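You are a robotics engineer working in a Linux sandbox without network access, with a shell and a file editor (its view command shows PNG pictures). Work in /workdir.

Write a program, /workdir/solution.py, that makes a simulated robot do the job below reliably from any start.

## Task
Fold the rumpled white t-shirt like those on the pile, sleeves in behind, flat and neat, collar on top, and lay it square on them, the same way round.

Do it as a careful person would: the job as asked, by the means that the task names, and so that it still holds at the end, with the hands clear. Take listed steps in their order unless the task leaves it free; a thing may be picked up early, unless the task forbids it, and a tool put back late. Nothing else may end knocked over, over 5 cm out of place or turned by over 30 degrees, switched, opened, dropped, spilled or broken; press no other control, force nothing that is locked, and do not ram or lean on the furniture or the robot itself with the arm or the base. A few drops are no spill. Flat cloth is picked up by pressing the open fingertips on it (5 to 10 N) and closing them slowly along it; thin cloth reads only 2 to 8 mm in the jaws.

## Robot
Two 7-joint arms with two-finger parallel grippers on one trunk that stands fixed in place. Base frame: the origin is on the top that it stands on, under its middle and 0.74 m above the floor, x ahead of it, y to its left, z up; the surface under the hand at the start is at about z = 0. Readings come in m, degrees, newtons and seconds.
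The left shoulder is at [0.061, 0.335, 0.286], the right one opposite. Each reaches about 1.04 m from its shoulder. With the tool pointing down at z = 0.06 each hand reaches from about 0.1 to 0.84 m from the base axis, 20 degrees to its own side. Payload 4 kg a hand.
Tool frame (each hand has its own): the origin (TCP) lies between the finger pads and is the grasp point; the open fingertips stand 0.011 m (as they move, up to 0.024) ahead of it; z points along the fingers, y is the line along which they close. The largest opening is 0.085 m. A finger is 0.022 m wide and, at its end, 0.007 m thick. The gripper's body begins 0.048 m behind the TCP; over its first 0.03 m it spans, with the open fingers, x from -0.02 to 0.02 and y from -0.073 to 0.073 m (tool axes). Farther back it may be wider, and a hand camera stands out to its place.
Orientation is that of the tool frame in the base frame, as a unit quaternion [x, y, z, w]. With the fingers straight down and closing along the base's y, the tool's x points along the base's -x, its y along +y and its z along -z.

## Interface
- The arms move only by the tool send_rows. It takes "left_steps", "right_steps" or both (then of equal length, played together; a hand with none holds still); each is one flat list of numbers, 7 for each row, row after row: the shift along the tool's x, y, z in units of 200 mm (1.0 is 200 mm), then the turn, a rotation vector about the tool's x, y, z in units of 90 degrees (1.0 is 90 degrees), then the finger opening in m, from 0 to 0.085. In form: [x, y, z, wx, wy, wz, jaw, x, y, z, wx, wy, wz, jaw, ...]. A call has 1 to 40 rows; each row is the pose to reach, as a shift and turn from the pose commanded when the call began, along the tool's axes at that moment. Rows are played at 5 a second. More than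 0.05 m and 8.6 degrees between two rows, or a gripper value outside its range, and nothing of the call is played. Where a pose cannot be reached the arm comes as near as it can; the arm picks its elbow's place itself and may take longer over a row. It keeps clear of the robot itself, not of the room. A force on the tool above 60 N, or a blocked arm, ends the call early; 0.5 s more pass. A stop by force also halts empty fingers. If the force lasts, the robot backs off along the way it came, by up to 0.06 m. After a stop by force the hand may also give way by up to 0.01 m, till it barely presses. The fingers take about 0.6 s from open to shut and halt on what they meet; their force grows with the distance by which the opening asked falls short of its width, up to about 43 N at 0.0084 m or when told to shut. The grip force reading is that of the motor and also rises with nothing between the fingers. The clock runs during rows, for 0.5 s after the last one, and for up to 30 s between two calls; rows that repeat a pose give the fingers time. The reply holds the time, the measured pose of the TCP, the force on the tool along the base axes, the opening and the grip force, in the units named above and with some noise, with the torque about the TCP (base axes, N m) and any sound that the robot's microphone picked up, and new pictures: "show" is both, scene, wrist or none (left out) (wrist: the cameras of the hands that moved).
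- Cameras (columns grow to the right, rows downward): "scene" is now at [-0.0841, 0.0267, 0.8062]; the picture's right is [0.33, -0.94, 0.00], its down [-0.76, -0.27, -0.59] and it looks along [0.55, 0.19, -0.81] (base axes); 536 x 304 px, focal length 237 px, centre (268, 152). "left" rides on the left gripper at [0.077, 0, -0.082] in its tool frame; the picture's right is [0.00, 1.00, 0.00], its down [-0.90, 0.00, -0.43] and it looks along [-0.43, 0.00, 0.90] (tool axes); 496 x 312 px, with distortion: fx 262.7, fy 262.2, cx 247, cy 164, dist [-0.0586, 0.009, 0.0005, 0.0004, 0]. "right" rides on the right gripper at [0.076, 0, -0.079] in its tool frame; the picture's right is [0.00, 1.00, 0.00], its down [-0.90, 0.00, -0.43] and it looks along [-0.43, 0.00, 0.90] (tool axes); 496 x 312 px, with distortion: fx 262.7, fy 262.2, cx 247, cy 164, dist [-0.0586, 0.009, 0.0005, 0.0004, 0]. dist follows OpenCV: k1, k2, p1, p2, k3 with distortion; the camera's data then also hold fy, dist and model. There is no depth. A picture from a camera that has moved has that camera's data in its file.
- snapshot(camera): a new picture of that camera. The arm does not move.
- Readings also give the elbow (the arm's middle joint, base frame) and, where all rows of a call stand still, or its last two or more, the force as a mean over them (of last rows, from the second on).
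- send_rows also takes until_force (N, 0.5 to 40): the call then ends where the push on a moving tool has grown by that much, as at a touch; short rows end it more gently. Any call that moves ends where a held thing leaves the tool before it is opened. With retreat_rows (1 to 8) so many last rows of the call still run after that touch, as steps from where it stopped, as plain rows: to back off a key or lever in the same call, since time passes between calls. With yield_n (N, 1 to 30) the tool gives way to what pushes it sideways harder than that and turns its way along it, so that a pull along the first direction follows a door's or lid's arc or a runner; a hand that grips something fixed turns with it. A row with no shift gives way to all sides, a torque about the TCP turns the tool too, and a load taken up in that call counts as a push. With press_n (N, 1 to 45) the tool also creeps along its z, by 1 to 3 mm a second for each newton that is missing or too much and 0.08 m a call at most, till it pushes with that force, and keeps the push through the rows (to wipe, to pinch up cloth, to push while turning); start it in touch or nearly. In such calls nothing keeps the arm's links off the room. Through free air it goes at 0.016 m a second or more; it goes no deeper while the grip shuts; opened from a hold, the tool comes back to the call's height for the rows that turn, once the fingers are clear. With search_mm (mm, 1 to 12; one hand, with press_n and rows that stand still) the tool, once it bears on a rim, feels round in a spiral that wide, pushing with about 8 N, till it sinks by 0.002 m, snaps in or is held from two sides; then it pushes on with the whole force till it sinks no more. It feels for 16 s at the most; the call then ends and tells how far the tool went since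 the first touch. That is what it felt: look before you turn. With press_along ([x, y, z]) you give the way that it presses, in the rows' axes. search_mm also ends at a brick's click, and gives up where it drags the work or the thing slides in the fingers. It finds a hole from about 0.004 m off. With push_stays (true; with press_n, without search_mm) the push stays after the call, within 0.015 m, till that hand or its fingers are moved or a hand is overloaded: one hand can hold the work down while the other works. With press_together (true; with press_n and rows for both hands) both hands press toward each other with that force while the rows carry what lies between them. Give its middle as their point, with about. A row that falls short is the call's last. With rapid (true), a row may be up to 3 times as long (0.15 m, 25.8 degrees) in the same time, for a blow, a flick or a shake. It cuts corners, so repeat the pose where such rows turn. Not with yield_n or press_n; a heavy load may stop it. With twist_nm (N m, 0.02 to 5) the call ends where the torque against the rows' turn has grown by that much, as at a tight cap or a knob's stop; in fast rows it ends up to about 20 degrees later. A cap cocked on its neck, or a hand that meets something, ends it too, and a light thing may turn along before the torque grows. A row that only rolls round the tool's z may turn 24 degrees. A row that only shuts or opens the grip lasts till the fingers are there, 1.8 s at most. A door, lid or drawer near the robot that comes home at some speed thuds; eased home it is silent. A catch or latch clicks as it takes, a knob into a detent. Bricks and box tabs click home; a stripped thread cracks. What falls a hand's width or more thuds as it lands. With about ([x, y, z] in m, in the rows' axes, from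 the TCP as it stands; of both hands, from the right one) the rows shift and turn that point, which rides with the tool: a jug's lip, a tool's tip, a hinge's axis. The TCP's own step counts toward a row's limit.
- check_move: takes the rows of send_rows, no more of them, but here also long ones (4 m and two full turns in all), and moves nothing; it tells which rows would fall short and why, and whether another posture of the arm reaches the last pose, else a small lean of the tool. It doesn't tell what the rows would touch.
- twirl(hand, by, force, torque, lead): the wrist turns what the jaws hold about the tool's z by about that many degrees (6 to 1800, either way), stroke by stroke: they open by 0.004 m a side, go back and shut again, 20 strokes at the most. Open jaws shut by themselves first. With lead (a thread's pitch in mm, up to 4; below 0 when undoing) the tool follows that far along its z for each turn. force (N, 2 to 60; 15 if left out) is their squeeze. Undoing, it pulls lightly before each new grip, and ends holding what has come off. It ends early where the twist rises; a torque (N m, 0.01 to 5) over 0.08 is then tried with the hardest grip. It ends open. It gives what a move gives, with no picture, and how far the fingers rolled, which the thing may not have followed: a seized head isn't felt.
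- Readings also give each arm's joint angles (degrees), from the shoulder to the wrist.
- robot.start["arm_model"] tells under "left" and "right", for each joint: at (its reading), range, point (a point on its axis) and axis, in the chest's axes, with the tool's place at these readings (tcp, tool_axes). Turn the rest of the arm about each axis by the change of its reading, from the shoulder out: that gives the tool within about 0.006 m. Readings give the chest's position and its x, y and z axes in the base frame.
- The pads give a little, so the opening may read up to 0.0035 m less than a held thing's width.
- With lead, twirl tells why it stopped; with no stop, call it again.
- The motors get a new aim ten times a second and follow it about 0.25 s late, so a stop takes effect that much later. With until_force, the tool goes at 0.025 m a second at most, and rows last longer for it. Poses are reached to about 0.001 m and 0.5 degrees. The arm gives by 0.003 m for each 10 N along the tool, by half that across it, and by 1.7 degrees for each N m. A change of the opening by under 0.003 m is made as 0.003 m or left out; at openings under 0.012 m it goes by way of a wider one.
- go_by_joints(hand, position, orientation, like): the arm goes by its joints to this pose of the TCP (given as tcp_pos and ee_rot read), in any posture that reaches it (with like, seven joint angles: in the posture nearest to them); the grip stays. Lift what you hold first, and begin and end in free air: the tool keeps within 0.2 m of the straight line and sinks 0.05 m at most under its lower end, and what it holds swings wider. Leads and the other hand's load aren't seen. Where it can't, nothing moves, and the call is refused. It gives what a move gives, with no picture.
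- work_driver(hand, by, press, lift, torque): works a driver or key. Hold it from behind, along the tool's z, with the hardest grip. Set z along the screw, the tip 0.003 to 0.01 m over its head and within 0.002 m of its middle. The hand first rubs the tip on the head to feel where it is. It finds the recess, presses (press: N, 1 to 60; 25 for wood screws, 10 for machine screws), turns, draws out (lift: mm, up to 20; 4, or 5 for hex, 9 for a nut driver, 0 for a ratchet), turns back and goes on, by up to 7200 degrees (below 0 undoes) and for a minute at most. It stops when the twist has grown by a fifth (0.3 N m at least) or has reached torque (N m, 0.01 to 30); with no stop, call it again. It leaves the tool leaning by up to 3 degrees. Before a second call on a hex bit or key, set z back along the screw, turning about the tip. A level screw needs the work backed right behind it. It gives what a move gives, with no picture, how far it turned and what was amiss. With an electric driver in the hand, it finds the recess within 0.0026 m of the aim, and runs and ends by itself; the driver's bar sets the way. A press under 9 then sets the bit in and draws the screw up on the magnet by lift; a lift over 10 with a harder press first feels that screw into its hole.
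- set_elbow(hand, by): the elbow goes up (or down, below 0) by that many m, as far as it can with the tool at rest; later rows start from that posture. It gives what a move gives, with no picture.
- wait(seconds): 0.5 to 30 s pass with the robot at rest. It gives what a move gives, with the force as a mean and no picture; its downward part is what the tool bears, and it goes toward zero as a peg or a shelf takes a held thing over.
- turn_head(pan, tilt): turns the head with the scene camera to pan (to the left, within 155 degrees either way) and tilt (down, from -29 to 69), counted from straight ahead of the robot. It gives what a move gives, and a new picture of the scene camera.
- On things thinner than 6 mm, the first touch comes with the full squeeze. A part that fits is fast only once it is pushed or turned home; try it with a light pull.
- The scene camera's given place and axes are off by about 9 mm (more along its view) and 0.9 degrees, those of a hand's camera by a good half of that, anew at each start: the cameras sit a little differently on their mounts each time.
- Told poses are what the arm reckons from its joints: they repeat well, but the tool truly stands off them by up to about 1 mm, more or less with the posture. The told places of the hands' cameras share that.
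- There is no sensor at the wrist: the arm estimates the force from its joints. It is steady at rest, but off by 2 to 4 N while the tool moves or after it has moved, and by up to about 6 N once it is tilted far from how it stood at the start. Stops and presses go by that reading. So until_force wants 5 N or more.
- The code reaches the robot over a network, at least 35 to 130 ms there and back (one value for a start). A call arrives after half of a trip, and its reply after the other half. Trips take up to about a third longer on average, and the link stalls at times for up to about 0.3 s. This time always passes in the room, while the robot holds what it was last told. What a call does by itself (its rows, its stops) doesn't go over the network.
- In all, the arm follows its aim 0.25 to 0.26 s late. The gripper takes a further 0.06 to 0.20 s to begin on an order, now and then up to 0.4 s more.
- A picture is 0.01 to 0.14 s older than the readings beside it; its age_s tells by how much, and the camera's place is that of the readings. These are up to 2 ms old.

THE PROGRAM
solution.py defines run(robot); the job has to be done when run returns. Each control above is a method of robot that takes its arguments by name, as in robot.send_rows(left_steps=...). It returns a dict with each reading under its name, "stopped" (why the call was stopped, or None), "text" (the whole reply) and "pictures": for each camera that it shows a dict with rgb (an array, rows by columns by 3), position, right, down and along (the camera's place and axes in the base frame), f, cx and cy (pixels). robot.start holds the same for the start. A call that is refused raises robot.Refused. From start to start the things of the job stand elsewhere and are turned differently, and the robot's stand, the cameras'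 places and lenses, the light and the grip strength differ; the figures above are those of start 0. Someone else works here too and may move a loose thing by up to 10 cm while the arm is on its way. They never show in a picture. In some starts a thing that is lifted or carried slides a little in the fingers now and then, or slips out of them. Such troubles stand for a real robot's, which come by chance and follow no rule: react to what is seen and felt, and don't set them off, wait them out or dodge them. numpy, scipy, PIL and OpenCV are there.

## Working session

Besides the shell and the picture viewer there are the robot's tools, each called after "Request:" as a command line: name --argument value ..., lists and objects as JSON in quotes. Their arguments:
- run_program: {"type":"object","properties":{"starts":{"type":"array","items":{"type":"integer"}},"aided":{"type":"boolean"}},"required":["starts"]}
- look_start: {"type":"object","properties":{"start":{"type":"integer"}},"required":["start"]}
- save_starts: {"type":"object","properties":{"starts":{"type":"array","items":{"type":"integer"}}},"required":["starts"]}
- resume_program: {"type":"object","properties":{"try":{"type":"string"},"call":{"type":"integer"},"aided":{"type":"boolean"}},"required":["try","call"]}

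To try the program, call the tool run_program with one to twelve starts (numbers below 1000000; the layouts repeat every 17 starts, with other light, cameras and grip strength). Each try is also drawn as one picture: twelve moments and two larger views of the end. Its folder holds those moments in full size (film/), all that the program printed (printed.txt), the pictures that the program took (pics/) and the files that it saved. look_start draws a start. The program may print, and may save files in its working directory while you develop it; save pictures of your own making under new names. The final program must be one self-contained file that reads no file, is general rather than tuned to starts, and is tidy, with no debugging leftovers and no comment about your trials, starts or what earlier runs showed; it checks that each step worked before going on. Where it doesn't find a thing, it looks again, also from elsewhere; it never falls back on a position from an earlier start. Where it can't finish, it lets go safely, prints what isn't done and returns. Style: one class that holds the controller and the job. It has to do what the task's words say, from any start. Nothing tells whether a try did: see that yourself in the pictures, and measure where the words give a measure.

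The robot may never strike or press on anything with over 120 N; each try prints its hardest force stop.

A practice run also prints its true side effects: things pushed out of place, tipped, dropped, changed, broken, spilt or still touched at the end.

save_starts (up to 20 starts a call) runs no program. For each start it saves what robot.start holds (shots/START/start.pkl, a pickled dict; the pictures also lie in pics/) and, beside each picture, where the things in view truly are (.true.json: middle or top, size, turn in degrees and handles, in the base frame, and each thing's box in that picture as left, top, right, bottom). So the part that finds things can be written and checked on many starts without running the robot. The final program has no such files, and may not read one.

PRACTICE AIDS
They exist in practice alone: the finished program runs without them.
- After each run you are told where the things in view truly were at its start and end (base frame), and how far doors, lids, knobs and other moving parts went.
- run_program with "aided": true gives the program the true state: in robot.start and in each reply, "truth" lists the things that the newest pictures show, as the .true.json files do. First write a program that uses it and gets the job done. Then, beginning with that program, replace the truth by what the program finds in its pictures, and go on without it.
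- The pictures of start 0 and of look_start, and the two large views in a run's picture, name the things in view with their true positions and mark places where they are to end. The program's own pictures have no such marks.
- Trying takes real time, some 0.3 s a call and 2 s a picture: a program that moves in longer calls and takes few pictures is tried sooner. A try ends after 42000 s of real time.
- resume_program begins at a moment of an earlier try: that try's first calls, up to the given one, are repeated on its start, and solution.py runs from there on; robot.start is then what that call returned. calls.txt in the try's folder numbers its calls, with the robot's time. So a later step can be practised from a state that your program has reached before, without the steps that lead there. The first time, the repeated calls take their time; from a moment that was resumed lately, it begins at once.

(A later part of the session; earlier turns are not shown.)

```bash
cd /workdir; sed -n 1,700p job.py
```

```text
"""Spreads out a rumpled t-shirt, folds it and lays it on the pile of folded ones.

Places on the table are complex numbers x + iy in the base frame, directions are
complex numbers of length 1. A hand's pose is [x, y, z, yaw, lean x, lean y, jaw]:
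the tool points down with its x at azimuth yaw, then its fingers tip along lean.
On the shirt, the real part runs from the hem to the collar, the imaginary part across.
"""
from contextlib import contextmanager
from itertools import product
from types import SimpleNamespace

import cv2
import numpy as np
from scipy import ndimage, optimize
from scipy.sparse.csgraph import dijkstra
from scipy.spatial.transform import Rotation

HANDS = ("left", "right")
OTHER = {"left": "right", "right": "left"}
BASE = {"left": 0.06 + 0.33j, "right": 0.06 - 0.33j}
SHOULDER_Z, UPPER_ARM, FOREARM, HAND = 0.286, 0.421, 0.314, 0.31
# Balls that stand for an arm: place between shoulder (0), elbow, wrist and TCP (3), shift along the tool's x, radius.
BALLS = np.array([[0.25, 0, 0.06], [0.5, 0, 0.052], [0.75, 0, 0.05], [1, 0, 0.06], [1.25, 0, 0.055], [1.5, 0, 0.048],
                  [1.75, 0, 0.045], [2, 0, 0.055], [2.25, 0, 0.045], [2.47, 0.02, 0.052], [2.68, 0.075, 0.033],
                  [2.8, 0, 0.048], [3, 0, 0.022]], "f4")
RADII = BALLS[:, 2]
STAND = np.array([[0.015, 0, 0.09, 0.045], [-0.05, 0, 0.14, 0.07], [-0.12, 0, 0.14, 0.06], [-0.1, 0, 0.8, 0.1]]
                 + [[-0.15, 0, z, 0.05] for z in np.arange(0.24, 0.75, 0.08)]
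                 + [[b.real, b.imag, z, r] for b in BASE.values()
                    for z, r in ((0.04, 0.05), (0.12, 0.05), (0.2, 0.055), (0.286, 0.075))], "f4")
EASY_RANGE = np.radians([[-150, -15, -130, 38, -150, -103, -150], [150, 100, 130, 133, 150, 103, 150]])
RANGE_SCALE = np.radians([8, 12, 12, 4.5, 8, 4.5, 8])
LOW_LEANS = np.radians([0, 10, -10, 21, -21, 32, -32])      # about the closing line, near the table
WIDE_LEANS = np.radians([0, 14, -14, 30, -30, 45, -45])
HIGH_LEANS = np.radians([0, 16, 32, 46, 60, -14, -28])      # away from the arm's base, in the air
PUSH_LEANS = np.radians([[0, 6, -6, 12, -12, 20, 28], [24, 26, 28, 30, 33, 36, 40]])    # toward the pile: bare, loaded
FINGER = 0.024          # how far the shut fingertips stand ahead of the TCP
BITE = 0.032            # how far from the cloth's edge the inner finger lands
SIDE_BITE = PACKET_BITE = 0.028
SWEEP = 0.03            # how far the opened fingers brush on over an edge that they have laid down
HOVER = 0.125
PUSH = 0.2              # the longest push on the pile between two looks at it
EASY_SPOT = 0.42 + 0j   # where both hands reach well
FEASIBLE = 12.0         # highest cost of a movement that is still tried

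HALF_PATTERN = np.array([0.157j, 0.255 + 0.157j, 0.24 + 0.185j, 0.305 + 0.245j,
                         0.387 + 0.128j, 0.425 + 0.058j, 0.41 + 0.025j])
PATTERN = np.concatenate([HALF_PATTERN, HALF_PATTERN[::-1].conj()])
HALF_WIDTH, LENGTH, MIDDLE = 0.157, 0.425, 0.22
# Corners to hold the shirt by: where one lies, the way into the cloth there and how far the shirt then hangs down.
HOLDS = {"shoulders": (0.389 + 0.125j, -1, 0.389 - BITE), "hem": (0.135j, 1, LENGTH - BITE)}
NOTHING = np.zeros(0, complex)
RIM = np.array([1 + 1j, 1j, -1 + 1j, -1, -1 - 1j, -1j, 1 - 1j, 1]) / 2
CELL = 0.0025
WHITE = -0.42 - 0.07j   # the tint of white cloth against that of the table


def unit(v):
    return v / np.maximum(np.abs(v), 1e-9)


def dot(a, b):
    return (a * np.conj(b)).real


def vector(at, z):
    return np.stack(np.broadcast_arrays(np.real(at), np.imag(at), z), -1)


def place(v):
    return v[..., 0] + 1j * v[..., 1]


def pose(at, z, yaw, lean=0j, jaw=0.0):
    return np.stack(np.broadcast_arrays(np.real(at), np.imag(at), z, yaw, np.real(lean), np.imag(lean), jaw), -1)


def changed(p, shift=0j, z=None, jaw=None):
    return pose(place(p) + shift, p[2] if z is None else z, p[3], place(p[4:]), p[6] if jaw is None else jaw)


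def tool_axes(p):
    """The tool's x and z axes at a pose."""
    lean, flat = place(p[..., 4:]), np.exp(1j * p[..., 3])
    angle, way = np.abs(lean), unit(lean)
    along = dot(flat, way)
    return (vector(flat + along * way * (np.cos(angle) - 1), along * np.sin(angle)),
            vector(way * np.sin(angle), -np.cos(angle)))


def rotation(p):
    x, z = tool_axes(p)
    return Rotation.from_matrix(np.stack([x, np.cross(z, x), z], -1))


def between(keys, parts):
    """Cuts each stretch between key poses into equal parts."""
    steps = keys[..., :-1, None, :] + np.arange(parts)[:, None] / parts * np.diff(keys, axis=-2)[..., None, :]
    return np.concatenate([steps.reshape(*keys.shape[:-2], -1, keys.shape[-1]), keys[..., -1:, :]], -2)


def combinations(*choices):
    """Every combination of the choices, as one flat array for each."""
    return [part.ravel() for part in np.meshgrid(*choices)]


def over(value, limit, scale):
    """A cost that grows with the square of what goes beyond a limit."""
    return (np.maximum(value - limit, 0) / scale) ** 2


def box_distance(at, box):
    local = (at - box.centre) / box.way
    a, b = np.abs(local.real) - box.length / 2, np.abs(local.imag) - box.width / 2
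    return np.hypot(np.maximum(a, 0), np.maximum(b, 0)) + np.minimum(np.maximum(a, b), 0)


def rim_of(box):
    """Corners and middles of the sides of a box, in its own frame."""
    return RIM.real * box.length + 1j * RIM.imag * box.width


def grid(centre, half, cell=CELL):
    steps = np.arange(-half, half, cell)
    return centre + steps[:, None] + 1j * steps


def sample(image, cells, at, order=1):
    """The values of a top view at any places."""
    index = (np.asarray(at) - cells[0, 0]) / (cells[1, 0] - cells[0, 0]).real
    values = ndimage.map_coordinates(image.astype("f4", copy=False), [index.real.ravel(), index.imag.ravel()],
                                     order=order, mode="nearest")
    return values.reshape(index.shape)


def grown(mask, cells):
    disc = cv2.getStructuringElement(cv2.MORPH_ELLIPSE, (2 * abs(cells) + 1,) * 2)
    return (cv2.dilate if cells > 0 else cv2.erode)(mask.astype("u1"), disc) > 0


def border(mask):
    """Row and column of each cell round a blob, in their order."""
    contours = cv2.findContours(mask.astype("u1"), cv2.RETR_EXTERNAL, cv2.CHAIN_APPROX_NONE)[0]
    return tuple(max(contours, key=len)[:, 0, ::-1].T)


class Mishap(Exception):
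    """A step did not work; the shirt has to be looked at again."""


class Misshapen(Exception):
    """The shirt has lost its shape and has to be spread out anew."""


class Stuck(Exception):
    """The job cannot go on."""


class ShirtFolder:
    def __init__(self, robot):
        self.robot, self.now = robot, robot.start
        self.jaw, self.trail = {hand: 0.085 for hand in HANDS}, {}
        self.edges, self.pile, self.view, self.last_seen = [], None, None, None
        self.home, self.loaded, self.camera_shifts = None, False, {}
        self.random, self.doubt = np.random.default_rng(0), 0.0
        self.senses = {hand: np.sign(self.chain(hand, np.zeros(7))[1].sum(-1)) for hand in HANDS}
        self.pattern_cells = grid(MIDDLE, 0.6)
        inside = np.zeros(self.pattern_cells.shape, "u1")
        corners = (PATTERN - self.pattern_cells[0, 0]) / CELL
        cv2.fillPoly(inside, [np.round(16 * np.c_[corners.imag, corners.real]).astype("i4")], 1, shift=4)
        self.pattern_field = (CELL * (ndimage.distance_transform_edt(1 - inside)
                                      - ndimage.distance_transform_edt(inside) + inside)).astype("f4")
        self.creases = self.list_creases()
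        self.folding_places = self.pushes = None

    # ---------------------------------------------------------------- the arms

    def joints(self, hand):
        return np.radians(self.now[hand + "_joint angles"])

    def pose_of(self, hand, yaw_near=0.0):
        at = np.array(self.now[hand + "_tcp_pos"])
        axes = Rotation.from_quat(self.now[hand + "_ee_rot"]).as_matrix()
        lean = unit(place(axes[:, 2])) * np.arccos(np.clip(-axes[2, 2], -1, 1))
        flat = place(Rotation.from_rotvec([-lean.imag, lean.real, 0]).apply(axes[:, 0]))
        return pose(place(at), at[2], yaw_near + np.angle(flat * np.exp(-1j * yaw_near)), lean, self.jaw[hand])

    def chain(self, hand, q):
        """Points of the joints and the TCP, axes of the joints and the tool's axes at joint angles q."""
        model = self.robot.start["arm_model"][hand]
        known = np.array(model["point"] + [model["tcp"]]) + self.robot.start["chest position"]
        turn, points, axes = np.eye(3), [np.broadcast_to(known[0], (*q.shape[:-1], 3))], []
        for axis, link, angle in zip(np.array(model["axis"]), np.diff(known, axis=0),
                                     np.moveaxis(q - np.radians(model["at"]), -1, 0)[..., None, None]):
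            cross = np.cross(np.eye(3), axis)
            turn = turn @ (np.eye(3) + np.sin(angle) * cross + (1 - np.cos(angle)) * (cross @ cross))
            axes.append(turn @ axis)
            points.append(points[-1] + turn @ link)
        return np.stack(points, -2), np.stack(axes, -2), turn @ np.transpose(model["tool_axes"])

    def posture(self, hand, p):
        """The joint angles for poses, with the elbow straight up."""
        x, z = tool_axes(p)
        wrist = p[..., :3] - HAND * z
        out, height = place(wrist) - BASE[hand], wrist[..., 2] - SHOULDER_Z
        span = np.clip(np.hypot(np.abs(out), height), 0.12, UPPER_ARM + FOREARM - 1e-4)
        shoulder = np.arctan2(np.abs(out), height) - np.arccos(
            (UPPER_ARM ** 2 + span ** 2 - FOREARM ** 2) / (2 * UPPER_ARM * span))
        elbow = np.arccos((span ** 2 - UPPER_ARM ** 2 - FOREARM ** 2) / (2 * UPPER_ARM * FOREARM))

        def on_forearm(v):
            level = place(v) / unit(out)
            upright = (v[..., 2] + 1j * level.real) * np.exp(-1j * (shoulder + elbow))
            return upright.imag + 1j * level.imag, upright.real

        (x_across, x_along), (z_across, z_along) = on_forearm(x), on_forearm(z)
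        roll = np.angle(z_across ** 2) / 2
        bend = np.arctan2(dot(z_across, np.exp(1j * roll)), z_along)
        x_across, rough = x_across * np.exp(-1j * roll), np.angle(out) - p[..., 3]
        spin = x_along * np.sin(bend) - x_across.real * np.cos(bend) - 1j * x_across.imag
        spin = rough + np.angle(spin * np.exp(-1j * rough))
        return np.stack([np.angle(out), shoulder, 0 * roll, elbow, roll, bend, spin], -1) * self.senses[hand]

    def follow(self, hand, q, poses):
        """The joint angles that an arm goes through along poses: it moves its joints as little as it can."""
        x, z = tool_axes(poses)
        goals, passed = np.stack([x, np.cross(z, x), z], -1), []
        for i in range(poses.shape[-2]):
            points, axes, tool = self.chain(hand, q)
            effect = np.concatenate([np.cross(axes, points[..., 7:, :] - points[..., :7, :]), axes], -1)
            miss = np.concatenate([poses[..., i, :3] - points[..., 7, :],
                                   np.cross(tool, goals[..., i, :, :], axis=-2).sum(-1) / 2], -1)
            step = effect @ np.linalg.solve(effect.swapaxes(-1, -2) @ effect + 1e-4 * np.eye(6), miss[..., None])
            q = q + np.clip(step[..., 0], -0.6, 0.6)
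            passed.append(q)
        return np.stack(passed, -2)

    def strain(self, hand, q, p=None):
        """The cost of postures of one arm that are to reach poses p, and the balls that stand for the arm."""
        points, _, tool = self.chain(hand, q)
        shares = np.array([np.interp(BALLS[:, 0], range(4), one) for one in np.eye(4)]).T
        body = (shares @ points[..., 1::2, :] + BALLS[:, 1:2] * tool[..., None, :, 0]).astype("f4")
        gap = (self.distances(body[..., 5:, :], STAND[:, :3]) - RADII[5:, None] - STAND[:, 3]).min((-1, -2))
        cost = over(0.03, gap, 0.012) + over(0.05, points[..., 7, 0], 0.05) + over(q, EASY_RANGE[1], RANGE_SCALE).sum(-1)
        cost += over(EASY_RANGE[0], q, RANGE_SCALE * [1, 1, 1, 2.2, 1, 1, 1]).sum(-1) + over(0.4, q[..., 3], 0.07)
        camera, floor = body[..., -3, :], 0.0
        if self.pile:
            floor = np.maximum(self.pile.top - np.maximum(box_distance(place(camera), self.pile) - 0.02, 0), 0)
        from_trunk = np.hypot(np.abs(place(points[..., 7, :])), np.maximum(points[..., 7, 2] - 0.12, 0))
        cost += over(floor + 0.036, camera[..., 2], 0.007) + over(0.1, from_trunk, 0.015)
        if p is not None:
            cost += over(np.linalg.norm(points[..., 7, :] - p[..., :3], axis=-1), 0.025, 0.005)
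        return cost + over(0.065, self.wall_gap(body), 0.0115), body

    def wall_gap(self, body):
        """How far the balls of an arm are from the walls, and from shelves that may hang there above the head."""
        gaps = [np.ones(body.shape[:-1])]
        for normal, distance, is_wall in self.edges:
            if is_wall:
                away = distance - dot(place(body), normal)
                gaps += [away, np.hypot(np.maximum(away - 0.2, 0), np.maximum(0.77 - body[..., 2], 0)) + 0.025]
        return (np.min(gaps, axis=0) - RADII).min(-1)

    @staticmethod
    def distances(a, b):
        squares = (a * a).sum(-1)[..., None] + (b * b).sum(-1)[..., None, :] - 2 * a @ b.swapaxes(-1, -2)
        return np.sqrt(np.maximum(squares, 0))

    def clash(self, one, other):
        """The cost of each posture of one arm together with each posture of the other."""
        flat = [body.reshape(*body.shape[:-3], -1, 3) for body in (one, other)]
        gaps = self.distances(*flat) - np.tile(RADII, other.shape[-3])
        gaps = gaps.reshape(*gaps.shape[:-2], one.shape[-3], len(RADII), -1) - RADII[:, None]
        gaps = gaps.min(-2)
        return over(0.04, gaps.reshape(*gaps.shape[:-1], -1, len(RADII)).min(-1), 0.013)

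    # ------------------------------------------------------------------ moving

    def rows_through(self, ways, step, turn=7.5):
        """Cuts the ways through key poses into rows, as many for each hand."""
        keys = np.array([[self.pose_of(hand, way[0][3]), *way] for hand, way in ways.items()])
        rows = []
        for a, b in zip(keys.swapaxes(0, 1)[:-1], keys.swapaxes(0, 1)[1:]):
            change = b - a
            angle = np.degrees(np.linalg.norm(change[:, 3:6], axis=1) + 0.3 * np.abs(change[:, 3]) * np.minimum(
                np.linalg.norm(change[:, 4:6], axis=1), 0.5))
            count = int(np.ceil(max(1, np.linalg.norm(change[:, :3], axis=1).max() / step, angle.max() / turn)))
            rows += [a + change * (i + 1) / count for i in range(count)]
        return dict(zip(ways, np.array(rows).swapaxes(0, 1)))

    def steps_for(self, rows):
        steps = {}
        for hand, poses in rows.items():
            start = self.pose_of(hand)
            back = rotation(start).inv()
            turns = np.r_[[np.zeros(3)], (back * rotation(poses)).as_rotvec()]
            for before, turn in zip(turns, turns[1:]):
                if np.linalg.norm(turn - before) > np.pi:
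< truncated lines 299-463 >
... + [[0], [0.2], [0.2]]).swapaxes(1, 2))
            bodies.append(body.swapaxes(1, 2))
            starts.append(q[:, :, 0])
        total = costs[0]
        if len(hands) == 2:
            total = (costs[0][..., None] + costs[1][..., None, :] + self.clash(*bodies)).reshape(*total.shape[:2], 9)
        summed = 0.7 * total.max(1) + 0.3 * total.mean(1)
        choices = np.unravel_index(summed.argmin(1), (3,) * len(hands))
        return summed.min(1), np.stack([q[np.arange(len(q)), i] for q, i in zip(starts, choices)], 1)

    def plan(self, at, z, across, sweep=SWEEP, leans=LOW_LEANS, hover=HOVER):
        """Cost, hands, tool poses and first postures for ways of one or two pinches.

        at, z and across (the line along which the fingers close) are indexed by candidate, pinch and key pose.
        The poses begin with one above the way's beginning; they end with the sweep and one above that.
        """
        at, z, across = (np.pad(part, ((0, 0), (0, 0), (1, 2)), "edge") for part in np.broadcast_arrays(at, z, across))
        at[..., -2:] += sweep * unit(at[..., -3] - at[..., -4])[..., None]
        z[..., [0, -2, -1]] = np.maximum(z[..., [0, -2, -1]] + [0, 0.01, 0], [hover, 0, hover])
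        count, pinches = at.shape[:2]
        plan = SimpleNamespace(cost=np.full(count, 1e3), hands=np.zeros((count, pinches), object), inward=across[..., 0],
                               poses=np.zeros((*at.shape, 7)), postures=np.zeros((count, pinches, 7)))
        for hands, first in product((HANDS[:pinches], HANDS[::-1][:pinches]), range(0, count, 64)):
            reach = np.abs(at[first:first + 64] - np.array([[BASE[hand]] for hand in hands])).max((1, 2))
            some = first + np.flatnonzero(reach < 0.95)
            if len(some):
                cost, poses = self.easiest_poses(at[some], z[some], across[some], hands, leans)
                hopeful = cost < np.minimum(plan.cost[some], 3 * FEASIBLE)
                some, poses = some[hopeful], poses[hopeful]
            if len(some):
                cost, postures = self.rehearse(poses, hands, 4)
                better = cost < plan.cost[some]
                for name, found in (("cost", cost), ("poses", poses), ("postures", postures)):
                    vars(plan)[name][some[better]] = found[better]
                plan.hands[some[better]] = hands
        return plan

    def choose(self, plan, extra=0.0):
        """The best of a plan's candidates, after a finer rehearsal of the likeliest; after mishaps the choice varies."""
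        extra = extra + self.random.normal(0, self.doubt, len(plan.cost))
        likely = np.argsort(plan.cost + extra + 1e2 * (plan.cost > FEASIBLE))[:8]
        for i in likely[plan.cost[likely] < 1e3]:
            (plan.cost[i],), (plan.postures[i],) = self.rehearse(plan.poses[[i]], plan.hands[i], 12)
        total = plan.cost + extra + 1e2 * (plan.cost > FEASIBLE)
        best = likely[total[likely].argmin()]
        return SimpleNamespace(index=best, total=total[best], **{name: part[best] for name, part in vars(plan).items()})

    def crowding(self, origin, way, points, margin=0.03):
        """The cost of cloth with these points lying at each of the given places."""
        room = self.room(origin[:, None] + way[:, None] * points)
        return over(margin, room, 0.02).max(1) + 0.1 * over(margin, room, 0.02).sum(1)

    def placements(self, points, handled, count, margin=0.03):
        """Roomy places and turns for cloth whose handled points are to be in reach."""
        spots = grid(0.3, 0.6, 0.015).ravel()
        spots = spots[(self.room(spots) > 0.06) & (spots.real > 0)]
        found = []
        for way in np.exp(1j * np.radians(np.arange(0, 360, 7.5))):
            origin = spots - way * points.mean()
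            reach = np.abs((origin[:, None] + way * handled)[..., None] - np.array(list(BASE.values())))
            awkward = over(reach, 0.58, 0.06) + over(0.3, reach, 0.07)
            found.append((origin, np.full(len(origin), way), awkward.min(-1).max(-1) + 0.3 * awkward.mean((-1, -2))))
        origin, way, awkward = (np.array(part) for part in zip(*found))
        crowding = np.array([self.crowding(*row, points, margin) for row in zip(origin, way)])
        picks = []
        for turn, cost in enumerate(crowding + awkward):
            for _ in range(count):
                best = cost.argmin()
                if cost[best] < (crowding + awkward).min() + 20:
                    picks.append((turn, best))
                cost = cost + 2.0 * np.exp(-(np.abs(origin[turn] - origin[turn, best]) / 0.04) ** 2)
                cost[best] = np.inf
        picks = tuple(np.array(picks).T)
        return origin[picks], way[picks], crowding[picks]

    # ------------------------------------------------------------------ seeing

    def hiders(self, camera):
        """Balls that stand for the parts of the robot that a camera may see."""
        balls = [STAND[STAND[:, 2] < 0.6] + [0, 0, 0, 0.008]]
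        for hand in HANDS:
            p = self.pose_of(hand)
            x, z = tool_axes(p)
            joints = [vector(BASE[hand], SHOULDER_Z), np.array(self.now[hand + "_elbow"]), p[:3] - HAND * z]
            links = [np.linspace(a, b, 10) for a, b in zip(joints, joints[1:])]
            if hand == camera:
                y, width = np.cross(z, x), self.now[hand + "_grip_width"]
                balls += [[[*(p[:3] + side * y * (width / 2 + out) + ahead * z), radius]] for side in (1, -1)
                          for ahead, out, radius in ((0.012, 0.004, 0.017), (-0.005, 0.007, 0.019),
                                                     (-0.022, 0.012, 0.022), (-0.04, 0.018, 0.026))]
            else:
                links += [np.linspace(joints[2], p[:3] - 0.03 * z, 8), [p[:3] + 0.06 * x - 0.1 * z]]
            balls += [np.c_[link, np.full(len(link), 0.068)] for link in links]
        return np.concatenate(balls)

    def picture(self, camera):
        """The newest picture of a camera, with the camera's place corrected."""
        picture, (right, down) = self.now["pictures"][camera], self.camera_shifts.get(camera, (0, 0))
        return {**picture, "position": np.dot([1, right, down], [picture[name] for name in ("position", "right", "down")])}

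    @staticmethod
    def flattened(picture, cells, z):
        """A picture as it maps onto a level plane, and where it reaches."""
        rays = vector(cells, z) - picture["position"]
        depth = np.maximum(rays @ picture["along"], 1e-3)
        x, y = rays @ picture["right"] / depth, rays @ picture["down"] / depth
        k1, k2, p1, p2, k3 = picture.get("dist", np.zeros(5))
        r2 = np.minimum(x * x + y * y, 2.5)
        gain = 1 + r2 * (k1 + r2 * (k2 + r2 * k3))
        u = picture["cx"] + picture["f"] * (x * gain + 2 * p1 * x * y + p2 * (r2 + 2 * x * x))
        v = picture["cy"] + picture.get("fy", picture["f"]) * (y * gain + p1 * (r2 + 2 * y * y) + 2 * p2 * x * y)
        rows, columns = picture["rgb"].shape[:2]
        inside = (u > 1) & (u < columns - 2) & (v > 1) & (v < rows - 2)
        rgb = cv2.remap(np.asarray(picture["rgb"]), u.astype("f4"), v.astype("f4"), cv2.INTER_LINEAR)
        return rgb.astype("f4"), inside

    def top_view(self, camera, cells, z=0.004, with_pile=True, bare=True):
        """The newest picture of a camera as seen from above, sorted into table (sampled where bare), cloth and print."""
        picture = self.picture(camera)
        rgb, seen = self.flattened(picture, cells, z)
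        eye, balls = np.asarray(picture["position"]), self.hiders(camera)
        rays = vector(cells[1::3, 1::3], z) - eye
        along = (rays / np.linalg.norm(rays, axis=-1, keepdims=True)) @ (balls[:, :3] - eye).T
        hidden = ((along > 0) & (((balls[:, :3] - eye) ** 2).sum(1) - along ** 2 < balls[:, 3] ** 2)).any(-1)
        seen &= cv2.resize(hidden.astype("f4"), cells.shape) < 0.3
        if camera != "scene" and eye[2] > 0.35:
            self.refine_edges(picture, cells, seen)
        free = self.room(cells, with_pile) > 0.01 if self.edges else np.abs(cells) < 0.35
        off_pile = np.ones(cells.shape)
        if self.pile and with_pile:
            off_pile = box_distance(cells + (place(eye) - cells) * self.pile.top / eye[2], self.pile)
        on_pile, seen = seen & (off_pile < -0.012), seen & (off_pile > 0.008)
        logs = np.log(cv2.GaussianBlur(rgb, (0, 0), 0.7) + 4)
        tint = logs[..., 0] - logs[..., 2] + 1.5j * (logs[..., 1] - (logs[..., 0] + logs[..., 2]) / 2)
        table = seen & free & bare if (seen & free & bare).any() else np.ones_like(seen)
        table = table & (np.abs(tint.real - np.percentile(tint.real[table], 80)) < 0.1)
        tint = tint - np.median(tint.real[table]) - 1j * np.median(tint.imag[table])
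        tint[(rgb[..., 0] > 250) & (rgb[..., 2] < 242) & (np.abs(tint.real + 0.175) < 0.175) & (tint.imag > -0.05)] = 0
        tint[rgb.min(-1) > 245] = WHITE
        seen &= (logs.max(-1) > np.median(logs.max(-1)[table]) - 1.3) | ~free
        off_line = np.abs(tint - np.clip(tint.real / WHITE.real, -0.2, 1.25) * WHITE)
        return SimpleNamespace(cells=cells, rgb=rgb, tint=tint, free=free, visible=seen, seen=seen & free,
                               cloth=np.abs(tint) > 0.21, ink=off_line > 0.17, vacated=on_pile & (np.abs(tint) < 0.12),
                               slant=np.where(seen, np.abs(cells - place(eye)) / eye[2], 9))

    @staticmethod
    def merged(views):
        """One top view that has each cell from the picture that sees it best."""
        best = np.argmin([view.slant for view in views], axis=0)
        rows, columns = np.indices(best.shape)
        return SimpleNamespace(**{name: np.array([vars(view)[name] for view in views])[best, rows, columns]
                                  for name in vars(views[0])})

    @staticmethod
    def blobs(view, least=0.004):
        """The masks of the pieces of cloth in a top view, largest first."""
        cell = abs(view.cells[1, 0] - view.cells[0, 0])
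        mask = grown(grown(grown(view.cloth & view.seen, -1), 3), -2)
        labels, count = ndimage.label(ndimage.binary_fill_holes(mask))
        masks = [labels == i + 1 for i in range(count)]
        masks = [m for m in masks if m.sum() * cell ** 2 > least and grown(m, -round(0.022 / cell)).any()]
        return sorted(masks, key=lambda m: -m.sum())

    def pan_round(self, pans):
        views = []
        for pan in pans:
            self.now = self.robot.turn_head(pan=pan, tilt=58)
            views.append(self.top_view("scene", grid(0.2, 1.15, 0.005), 0.0))
        return views

    @staticmethod
    def warmth(rgb, bare):
        """About 1 on the table, less on the floor and near 0 on walls and cloth, whatever the light's colour."""
        colours = rgb[bare]
        red, _, blue = np.median(colours[colours[:, 0] >= np.median(colours[:, 0])], axis=0)
        return cv2.GaussianBlur(np.maximum(2.7 * rgb[..., 0] / red - 1.7 * rgb[..., 2] / blue, 0), (0, 0), 1)

    def find_table(self):
        """Finds the four edges of the table, and which of them run along a wall."""
        view = self.merged(self.pan_round((-120, -60, 120, 60, 0)))
        warmth = np.where(grown(view.visible, -2), self.warmth(view.rgb, view.seen & ~view.cloth), np.nan)
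        outward, sideways = np.arange(0.03, 1.3, 0.005), np.arange(-1, 1, 0.02)

        def steps(way):
            profile = sample(warmth, view.cells, way * (outward[:, None] + 1j * sideways))
            inner, outer = profile[:-6], profile[6:]
            step = np.clip(np.log((inner + 0.2) / (outer + 0.2)), -0.1, 0.35) - 0.08
            return ndimage.gaussian_filter1d(np.nan_to_num(step * np.clip(4 * inner - 1.8, 0, 1)), 2, axis=0)

        ways = max((np.exp(1j * np.radians(angle + np.arange(0, 360, 90))) for angle in range(90)),
                   key=lambda four: sum(steps(way).sum(1).max() for way in four))
        maps, distances = [steps(way) for way in ways], np.ones(4)
        for i in np.tile(np.argsort([-one.sum(1).max() for one in maps]), 2):
            score = maps[i][:, (sideways > -distances[i - 1]) & (sideways < distances[(i + 1) % 4])].sum(1)
            distances[i] = outward[3 + np.argmax(score / (1 + outward[3:-3]))] if score.max() > 1.2 else 1.2
        gaps = distances[:, None, None] - dot(view.cells, ways[:, None, None])
        for i in range(4):
            beyond = view.visible & (gaps[i] < -0.02) & (gaps[i] > -0.15) & (np.delete(gaps, i, 0).min(0) > 0)
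            self.edges.append((ways[i], distances[i], not beyond.any() or (view.tint.real[beyond] < -0.15).mean() > 0.45))

    def check_walls(self):
        """Looks with a hand camera at the foot of each wall that the arms will work near."""
        for normal, distance, is_wall in list(self.edges):
            spots = normal * (distance - 0.17 + 1j * np.arange(-1, 1, 0.05))
            reach = np.abs(spots[:, None] - list(BASE.values())).min(1)
            spots = spots[(spots.real > 0.25) & (np.abs(reach - 0.52) < 0.1) & (self.room(spots) > 0.1)]
            if is_wall and len(spots):
                spot = spots[np.abs(spots).argmin()]
                self.top_view(self.watch(spot, 0.5), grid(spot, 0.5))

    def refine_edges(self, picture, cells, seen):
        """Moves the table's edges to where a hand camera, which is the more exact, shows them."""
        rgb, bare = self.flattened(picture, cells, 0.0)[0], seen & (self.room(cells) > 0.03)
        if bare.sum() < 2000:
            return
        tint = rgb[..., 0] / (rgb[..., 2] + 1)
        warmth = self.warmth(rgb, bare & (tint >= np.median(tint[bare])))
        seen = np.pad(seen[1:-1, 1:-1], 1)
        offsets, below = np.arange(-0.05, 0.05, 0.002), place(np.asarray(picture["position"]))
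        for i, (normal, distance, is_wall) in enumerate(self.edges):
            lines = normal * (distance + offsets + 1j * (dot(below, 1j * normal) + np.arange(-0.4, 0.4, 0.01))[:, None])
            usable = ((sample(seen, cells, lines, 0) > 0).all(1) & (self.room(lines[:, 0]) > 0.03)
                      & (np.abs(lines[:, 0] - below) < 0.4))
            profile = sample(warmth, cells, lines[usable])
            drop = profile[:, :-6] - profile[:, 6:]
            found = offsets[3 + drop.argmax(1)][drop.max(1) > 0.22 * profile.max(1)]
            if len(found) >= max(20, usable.sum() / 2) and np.ptp(np.percentile(found, [25, 75])) < 0.01:
                self.edges[i] = normal, distance + np.median(found), is_wall

    def likely_places(self):
        """Where cloth may lie: what the head camera shows, then all over the table."""
        view = self.merged(self.pan_round((-45, 45, 0)))
        yield from (view.cells[mask].mean() for mask in self.blobs(view, 0.006))
        spots = grid(0.25, 0.9, 0.3).ravel()
        yield from (spot for spot in sorted(spots, key=lambda s: abs(s - 0.35))
                    if self.room(spot, False) > 0 and min(abs(spot - base) for base in BASE.values()) < 0.8)

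    @staticmethod
```

```bash
cd /workdir; sed -n 297,465p job.py
```

```text
            for before, turn in zip(turns, turns[1:]):
                if np.linalg.norm(turn - before) > np.pi:
                    turn *= 1 - 2 * np.pi / np.linalg.norm(turn)
            steps[hand + "_steps"] = np.c_[back.apply(poses[:, :3] - start[:3]) / 0.2, turns[1:] / (np.pi / 2),
                                           poses[:, 6]].round(5).ravel().tolist()
        return steps

    def in_reach(self, ways):
        """Asks the robot whether the hands can go through their key poses."""
        steps = self.steps_for(self.rows_through(ways, 0.08, 20))
        try:
            return "fall short" not in self.robot.check_move(**steps)["text"]
        except self.robot.Refused:
            return True

    def rows_at_once(self, hand, poses):
        """How many rows an arm may play in one call: few near a wall, where the drift of its elbow has to be watched."""
        q = self.joints(hand)
        body = self.strain(hand, np.r_[[q], self.follow(hand, q, poses)])[1]
        gaps, moved = self.wall_gap(body), np.cumsum(np.linalg.norm(np.diff(body, axis=0), axis=-1).max(1))
        near = gaps[1:] - np.clip(0.08 * (moved - 0.1), 0, 0.04) < min(0.02, gaps[0] - 0.002)
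        turned = (rotation(self.pose_of(hand)).inv() * rotation(poses)).magnitude() > 2.9
        return min(40, int(np.argmax(np.append(near | turned, True))))

    def move(self, ways, show=None, step=0.044):
        """Takes the hands through their key poses together."""
        rows = self.rows_through(ways, step)
        while True:
            count = min(self.rows_at_once(hand, poses) for hand, poses in rows.items())
            if not count:
                raise Mishap("an arm would come too near a wall")
            last = all(count == len(poses) for poses in rows.values())
            part = {hand: poses[:count] for hand, poses in rows.items()}
            try:
                self.now = self.robot.send_rows(**self.steps_for(part), **({"show": show} if show and last else {}))
            except self.robot.Refused as refusal:
                raise Mishap(f"a move was refused: {refusal}")
            astray = max(np.linalg.norm(self.pose_of(hand)[:3] - poses[-1, :3]) for hand, poses in part.items())
            if self.now["stopped"] or astray > 0.012:
                for hand in part:
                    width = self.now[hand + "_grip_width"]
                    self.jaw[hand] = width if width > 0.02 else 0.0
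                raise Mishap(f"a move ended early: {self.now['stopped'] or 'out of reach'}")
            self.jaw.update({hand: poses[-1, 6] for hand, poses in part.items()})
            if last:
                return
            rows = {hand: poses[count:] for hand, poses in rows.items()}

    def rests(self, hand, step):
        """Postures with the hand up in the air, all round an arm's base."""
        out = np.exp(1j * np.radians(np.arange(-105, 106, step)))[:, None]
        poses = pose(BASE[hand] + out * np.array([0.29, 0.36, 0.5]), np.array([0.18, 0.3, 0.3]), np.angle(out))
        return self.posture(hand, poses.reshape(-1, 7))

    def route(self, goals):
        """The moves, of one arm at a time and straight in its joints, that lead clear to the goal postures."""
        stops, costs, bodies, share = {}, {}, {}, np.linspace(0, 1, 11)[:, None]
        for hand in HANDS:
            q = stops[hand] = np.array([self.joints(hand), goals.get(hand, self.joints(hand)), *self.rests(hand, 30)])
            change = q[None, :, None] - q[:, None, None]
            cost, bodies[hand] = self.strain(hand, q[:, None, None] + share * change)
            tcp = bodies[hand][..., -1, :]
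            ends = tcp[:, :, [0, -1]]
            cost += over(np.linalg.norm(tcp - np.c_[1 - share, share] @ ends, axis=-1), 0.15, 0.02)
            cost += over(np.maximum(ends[..., 2].min(-1, keepdims=True) - 0.035, HOVER - 0.02), tcp[..., 2], 0.006)
            if self.loaded:
                cost += over(self.pile.top + 0.11, tcp[..., 2], 0.01) * (box_distance(place(tcp), self.pile) < 0.08)
            costs[hand] = cost + 0.05 + np.abs(change).max(-1) / 8 + self.doubt * self.random.random(cost.shape) ** 4
        n = len(q)
        graph, each = np.zeros((n, n, n, n)), np.arange(n)
        for hand, edges in zip(HANDS, (graph, graph.transpose(1, 0, 3, 2))):
            clash = self.clash(bodies[hand], bodies[OTHER[hand]][each, each, 0])
            weights = (costs[hand][..., None] + clash).sum(2)
            weights[clash.max(2) > np.maximum(clash[:, :, [0, -1]].max(2) + 1, 7)] = 0
            weights[np.abs(stops[hand] - stops[hand][:, None]).max(-1) < 0.03] = 1e-3
            edges[:, each, :, each] = weights.transpose(2, 0, 1)
        after = dijkstra(graph.reshape(n * n, -1).T, indices=n + 1, return_predecessors=True)[1]
        node, moves = 0, []
        while node != n + 1:
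            if after[node] < 0:
                raise Mishap("the arms have no clear way there")
            moves += [(hand, stops[hand][b]) for hand, a, b in zip(HANDS, divmod(node, n), divmod(after[node], n))
                      if np.abs(stops[hand][b] - stops[hand][a]).max() >= 0.03]
            node = after[node]
        return moves

    def travel(self, goals):
        """Takes empty hands through the air to postures."""
        low = {hand: [changed(self.pose_of(hand), z=HOVER)] for hand in HANDS if self.pose_of(hand)[2] < HOVER - 0.02}
        if low:
            self.move(low)
        for hand, q in self.route(goals):
            points, _, tool = self.chain(hand, q)
            try:
                self.now = self.robot.go_by_joints(hand=hand, position=points[7].tolist(), like=np.degrees(q).tolist(),
                                                   orientation=Rotation.from_matrix(tool).as_quat().tolist())
            except self.robot.Refused as refusal:
                raise Mishap(f"the {hand} hand cannot get there: {refusal}")
            if self.now["stopped"]:
                raise Mishap(f"the {hand} hand was held up: {self.now['stopped']}")

    def parking(self, hand, other_postures, target):
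        """A posture that keeps an arm out of the other's way and off a place, and its cost."""
        q = np.array([self.joints(hand), *self.rests(hand, 10)])
        cost, body = self.strain(hand, q)
        cost += self.clash(body, self.strain(OTHER[hand], other_postures)[1]).max(1) * 3
        cost += over(0.34, np.abs(place(body[:, 7:]) - target).min(1), 0.1) + over(0.2, body[:, -1, 2], 0.05)
        cost += np.abs(q - q[0])[:, :4].max(1) + over(0, body[:, -1, 0], 0.1)
        cost += self.doubt * self.random.random(len(cost))
        return q[cost.argmin()], cost.min()

    # ---------------------------------------------------------------- planning

    def room(self, at, with_pile=True):
        """How far a place on the table is from its edges and from what stands on it."""
        gaps = [distance - dot(at, normal) for normal, distance, _ in self.edges]
        gaps += [np.abs(at - base) - 0.05 for base in BASE.values()]
        gaps += [np.abs(at) - 0.045, np.abs(at - np.clip(np.real(at), -0.16, 0)) - 0.03]
        if self.pile and with_pile:
            gaps.append(box_distance(at, self.pile))
        return np.min(gaps, axis=0)

    def easiest_poses(self, at, z, across, hands, leans):
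        """Which way round and how leaning the tools stand best at the key poses; also the cost of that."""
        costs, bodies, poses, n = [], [], [], len(leans)
        for i, hand in enumerate(hands):
            here, height = at[:, i, :, None, None], z[:, i, :, None, None]
            out = unit(here - BASE[hand])
            yaw = np.unwrap(np.angle(across[:, i]))[..., None, None] + np.array([[np.pi / 2], [-np.pi / 2]])
            twist = yaw - np.angle(out)
            yaw = yaw - 2 * np.pi * np.round((twist.max(1) + twist.min(1))[:, None] / (4 * np.pi))
            lean = np.where(height < 0.19, 1j * across[:, i, :, None, None] * leans, out * HIGH_LEANS)
            options = pose(here, height, yaw, lean).reshape(*at.shape[::2], 2 * n, 7)
            cost, body = self.strain(hand, self.posture(hand, options), options)
            costs.append(cost + self.awkwardness(options) + 0.02 * np.repeat(yaw - np.angle(out), n, 2)[..., 0] ** 2)
            bodies.append(body)
            poses.append(options.reshape(*at.shape[::2], 2, n, 7))
        count, keys = costs[0].shape[:2]
        if len(hands) == 1:
            total = costs[0].reshape(count, keys, 2, n)
        else:
            total = costs[0][..., None] + costs[1][..., None, :] + self.clash(*bodies)
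            total = total.reshape(count, keys, 2, n, 2, n).swapaxes(3, 4).reshape(count, keys, 4, n * n)
        least = total.min(-1)
        summed = 0.7 * least.max(1) + 0.3 * least.mean(1)
        each, key, flips = np.arange(count)[:, None], np.arange(keys), summed.argmin(1)[:, None]
        leans = total[each, key, flips].argmin(-1)
        choices = [(flips, leans)] if len(hands) == 1 else [(flips // 2, leans // n), (flips % 2, leans % n)]
        return summed.min(1), np.stack([p[each, key, flip, lean] for p, (flip, lean) in zip(poses, choices)], 1)

    @staticmethod
    def awkwardness(p):
        """The cost of a lean, which matters most close to the table."""
        return (np.abs(place(p[..., 4:])) / np.interp(p[..., 2], [0.05, 0.06, 0.1, 0.12], [0.33, 0.55, 0.55, 1.2])) ** 2

    def rehearse(self, poses, hands, parts):
        """The cost of going through key poses from the best of three elbow places, and the postures to start from."""
        costs, bodies, starts = [], [], []
        for hand, keys in zip(hands, poses.swapaxes(0, 1)):
            way = np.concatenate([keys[:, [0, 0]], between(keys, parts)], 1)[:, None]
            swivels = np.array([[0], [0.6], [-0.6]]) * [-0.6, 0, 1, 0, -0.3, 0, 0] * self.senses[hand]
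            q = self.follow(hand, self.posture(hand, keys[:, :1]) + swivels, way)[:, :, 2:]
            cost, body = self.strain(hand, q, way[:, :, 2:])
            cost += over(0.0, q[..., 1] * self.senses[hand][1], 0.25)
            if len(hands) == 1:
                cost += over(0.28, np.abs(place(way[:, :, 2:]) - BASE[OTHER[hand]]), 0.07)
            costs.append((cost + self.awkwardness(keys).max(1)[:, None, None] + [[0], [0.2], [0.2]]).swapaxes(1, 2))
            bodies.append(body.swapaxes(1, 2))
            starts.append(q[:, :, 0])
```

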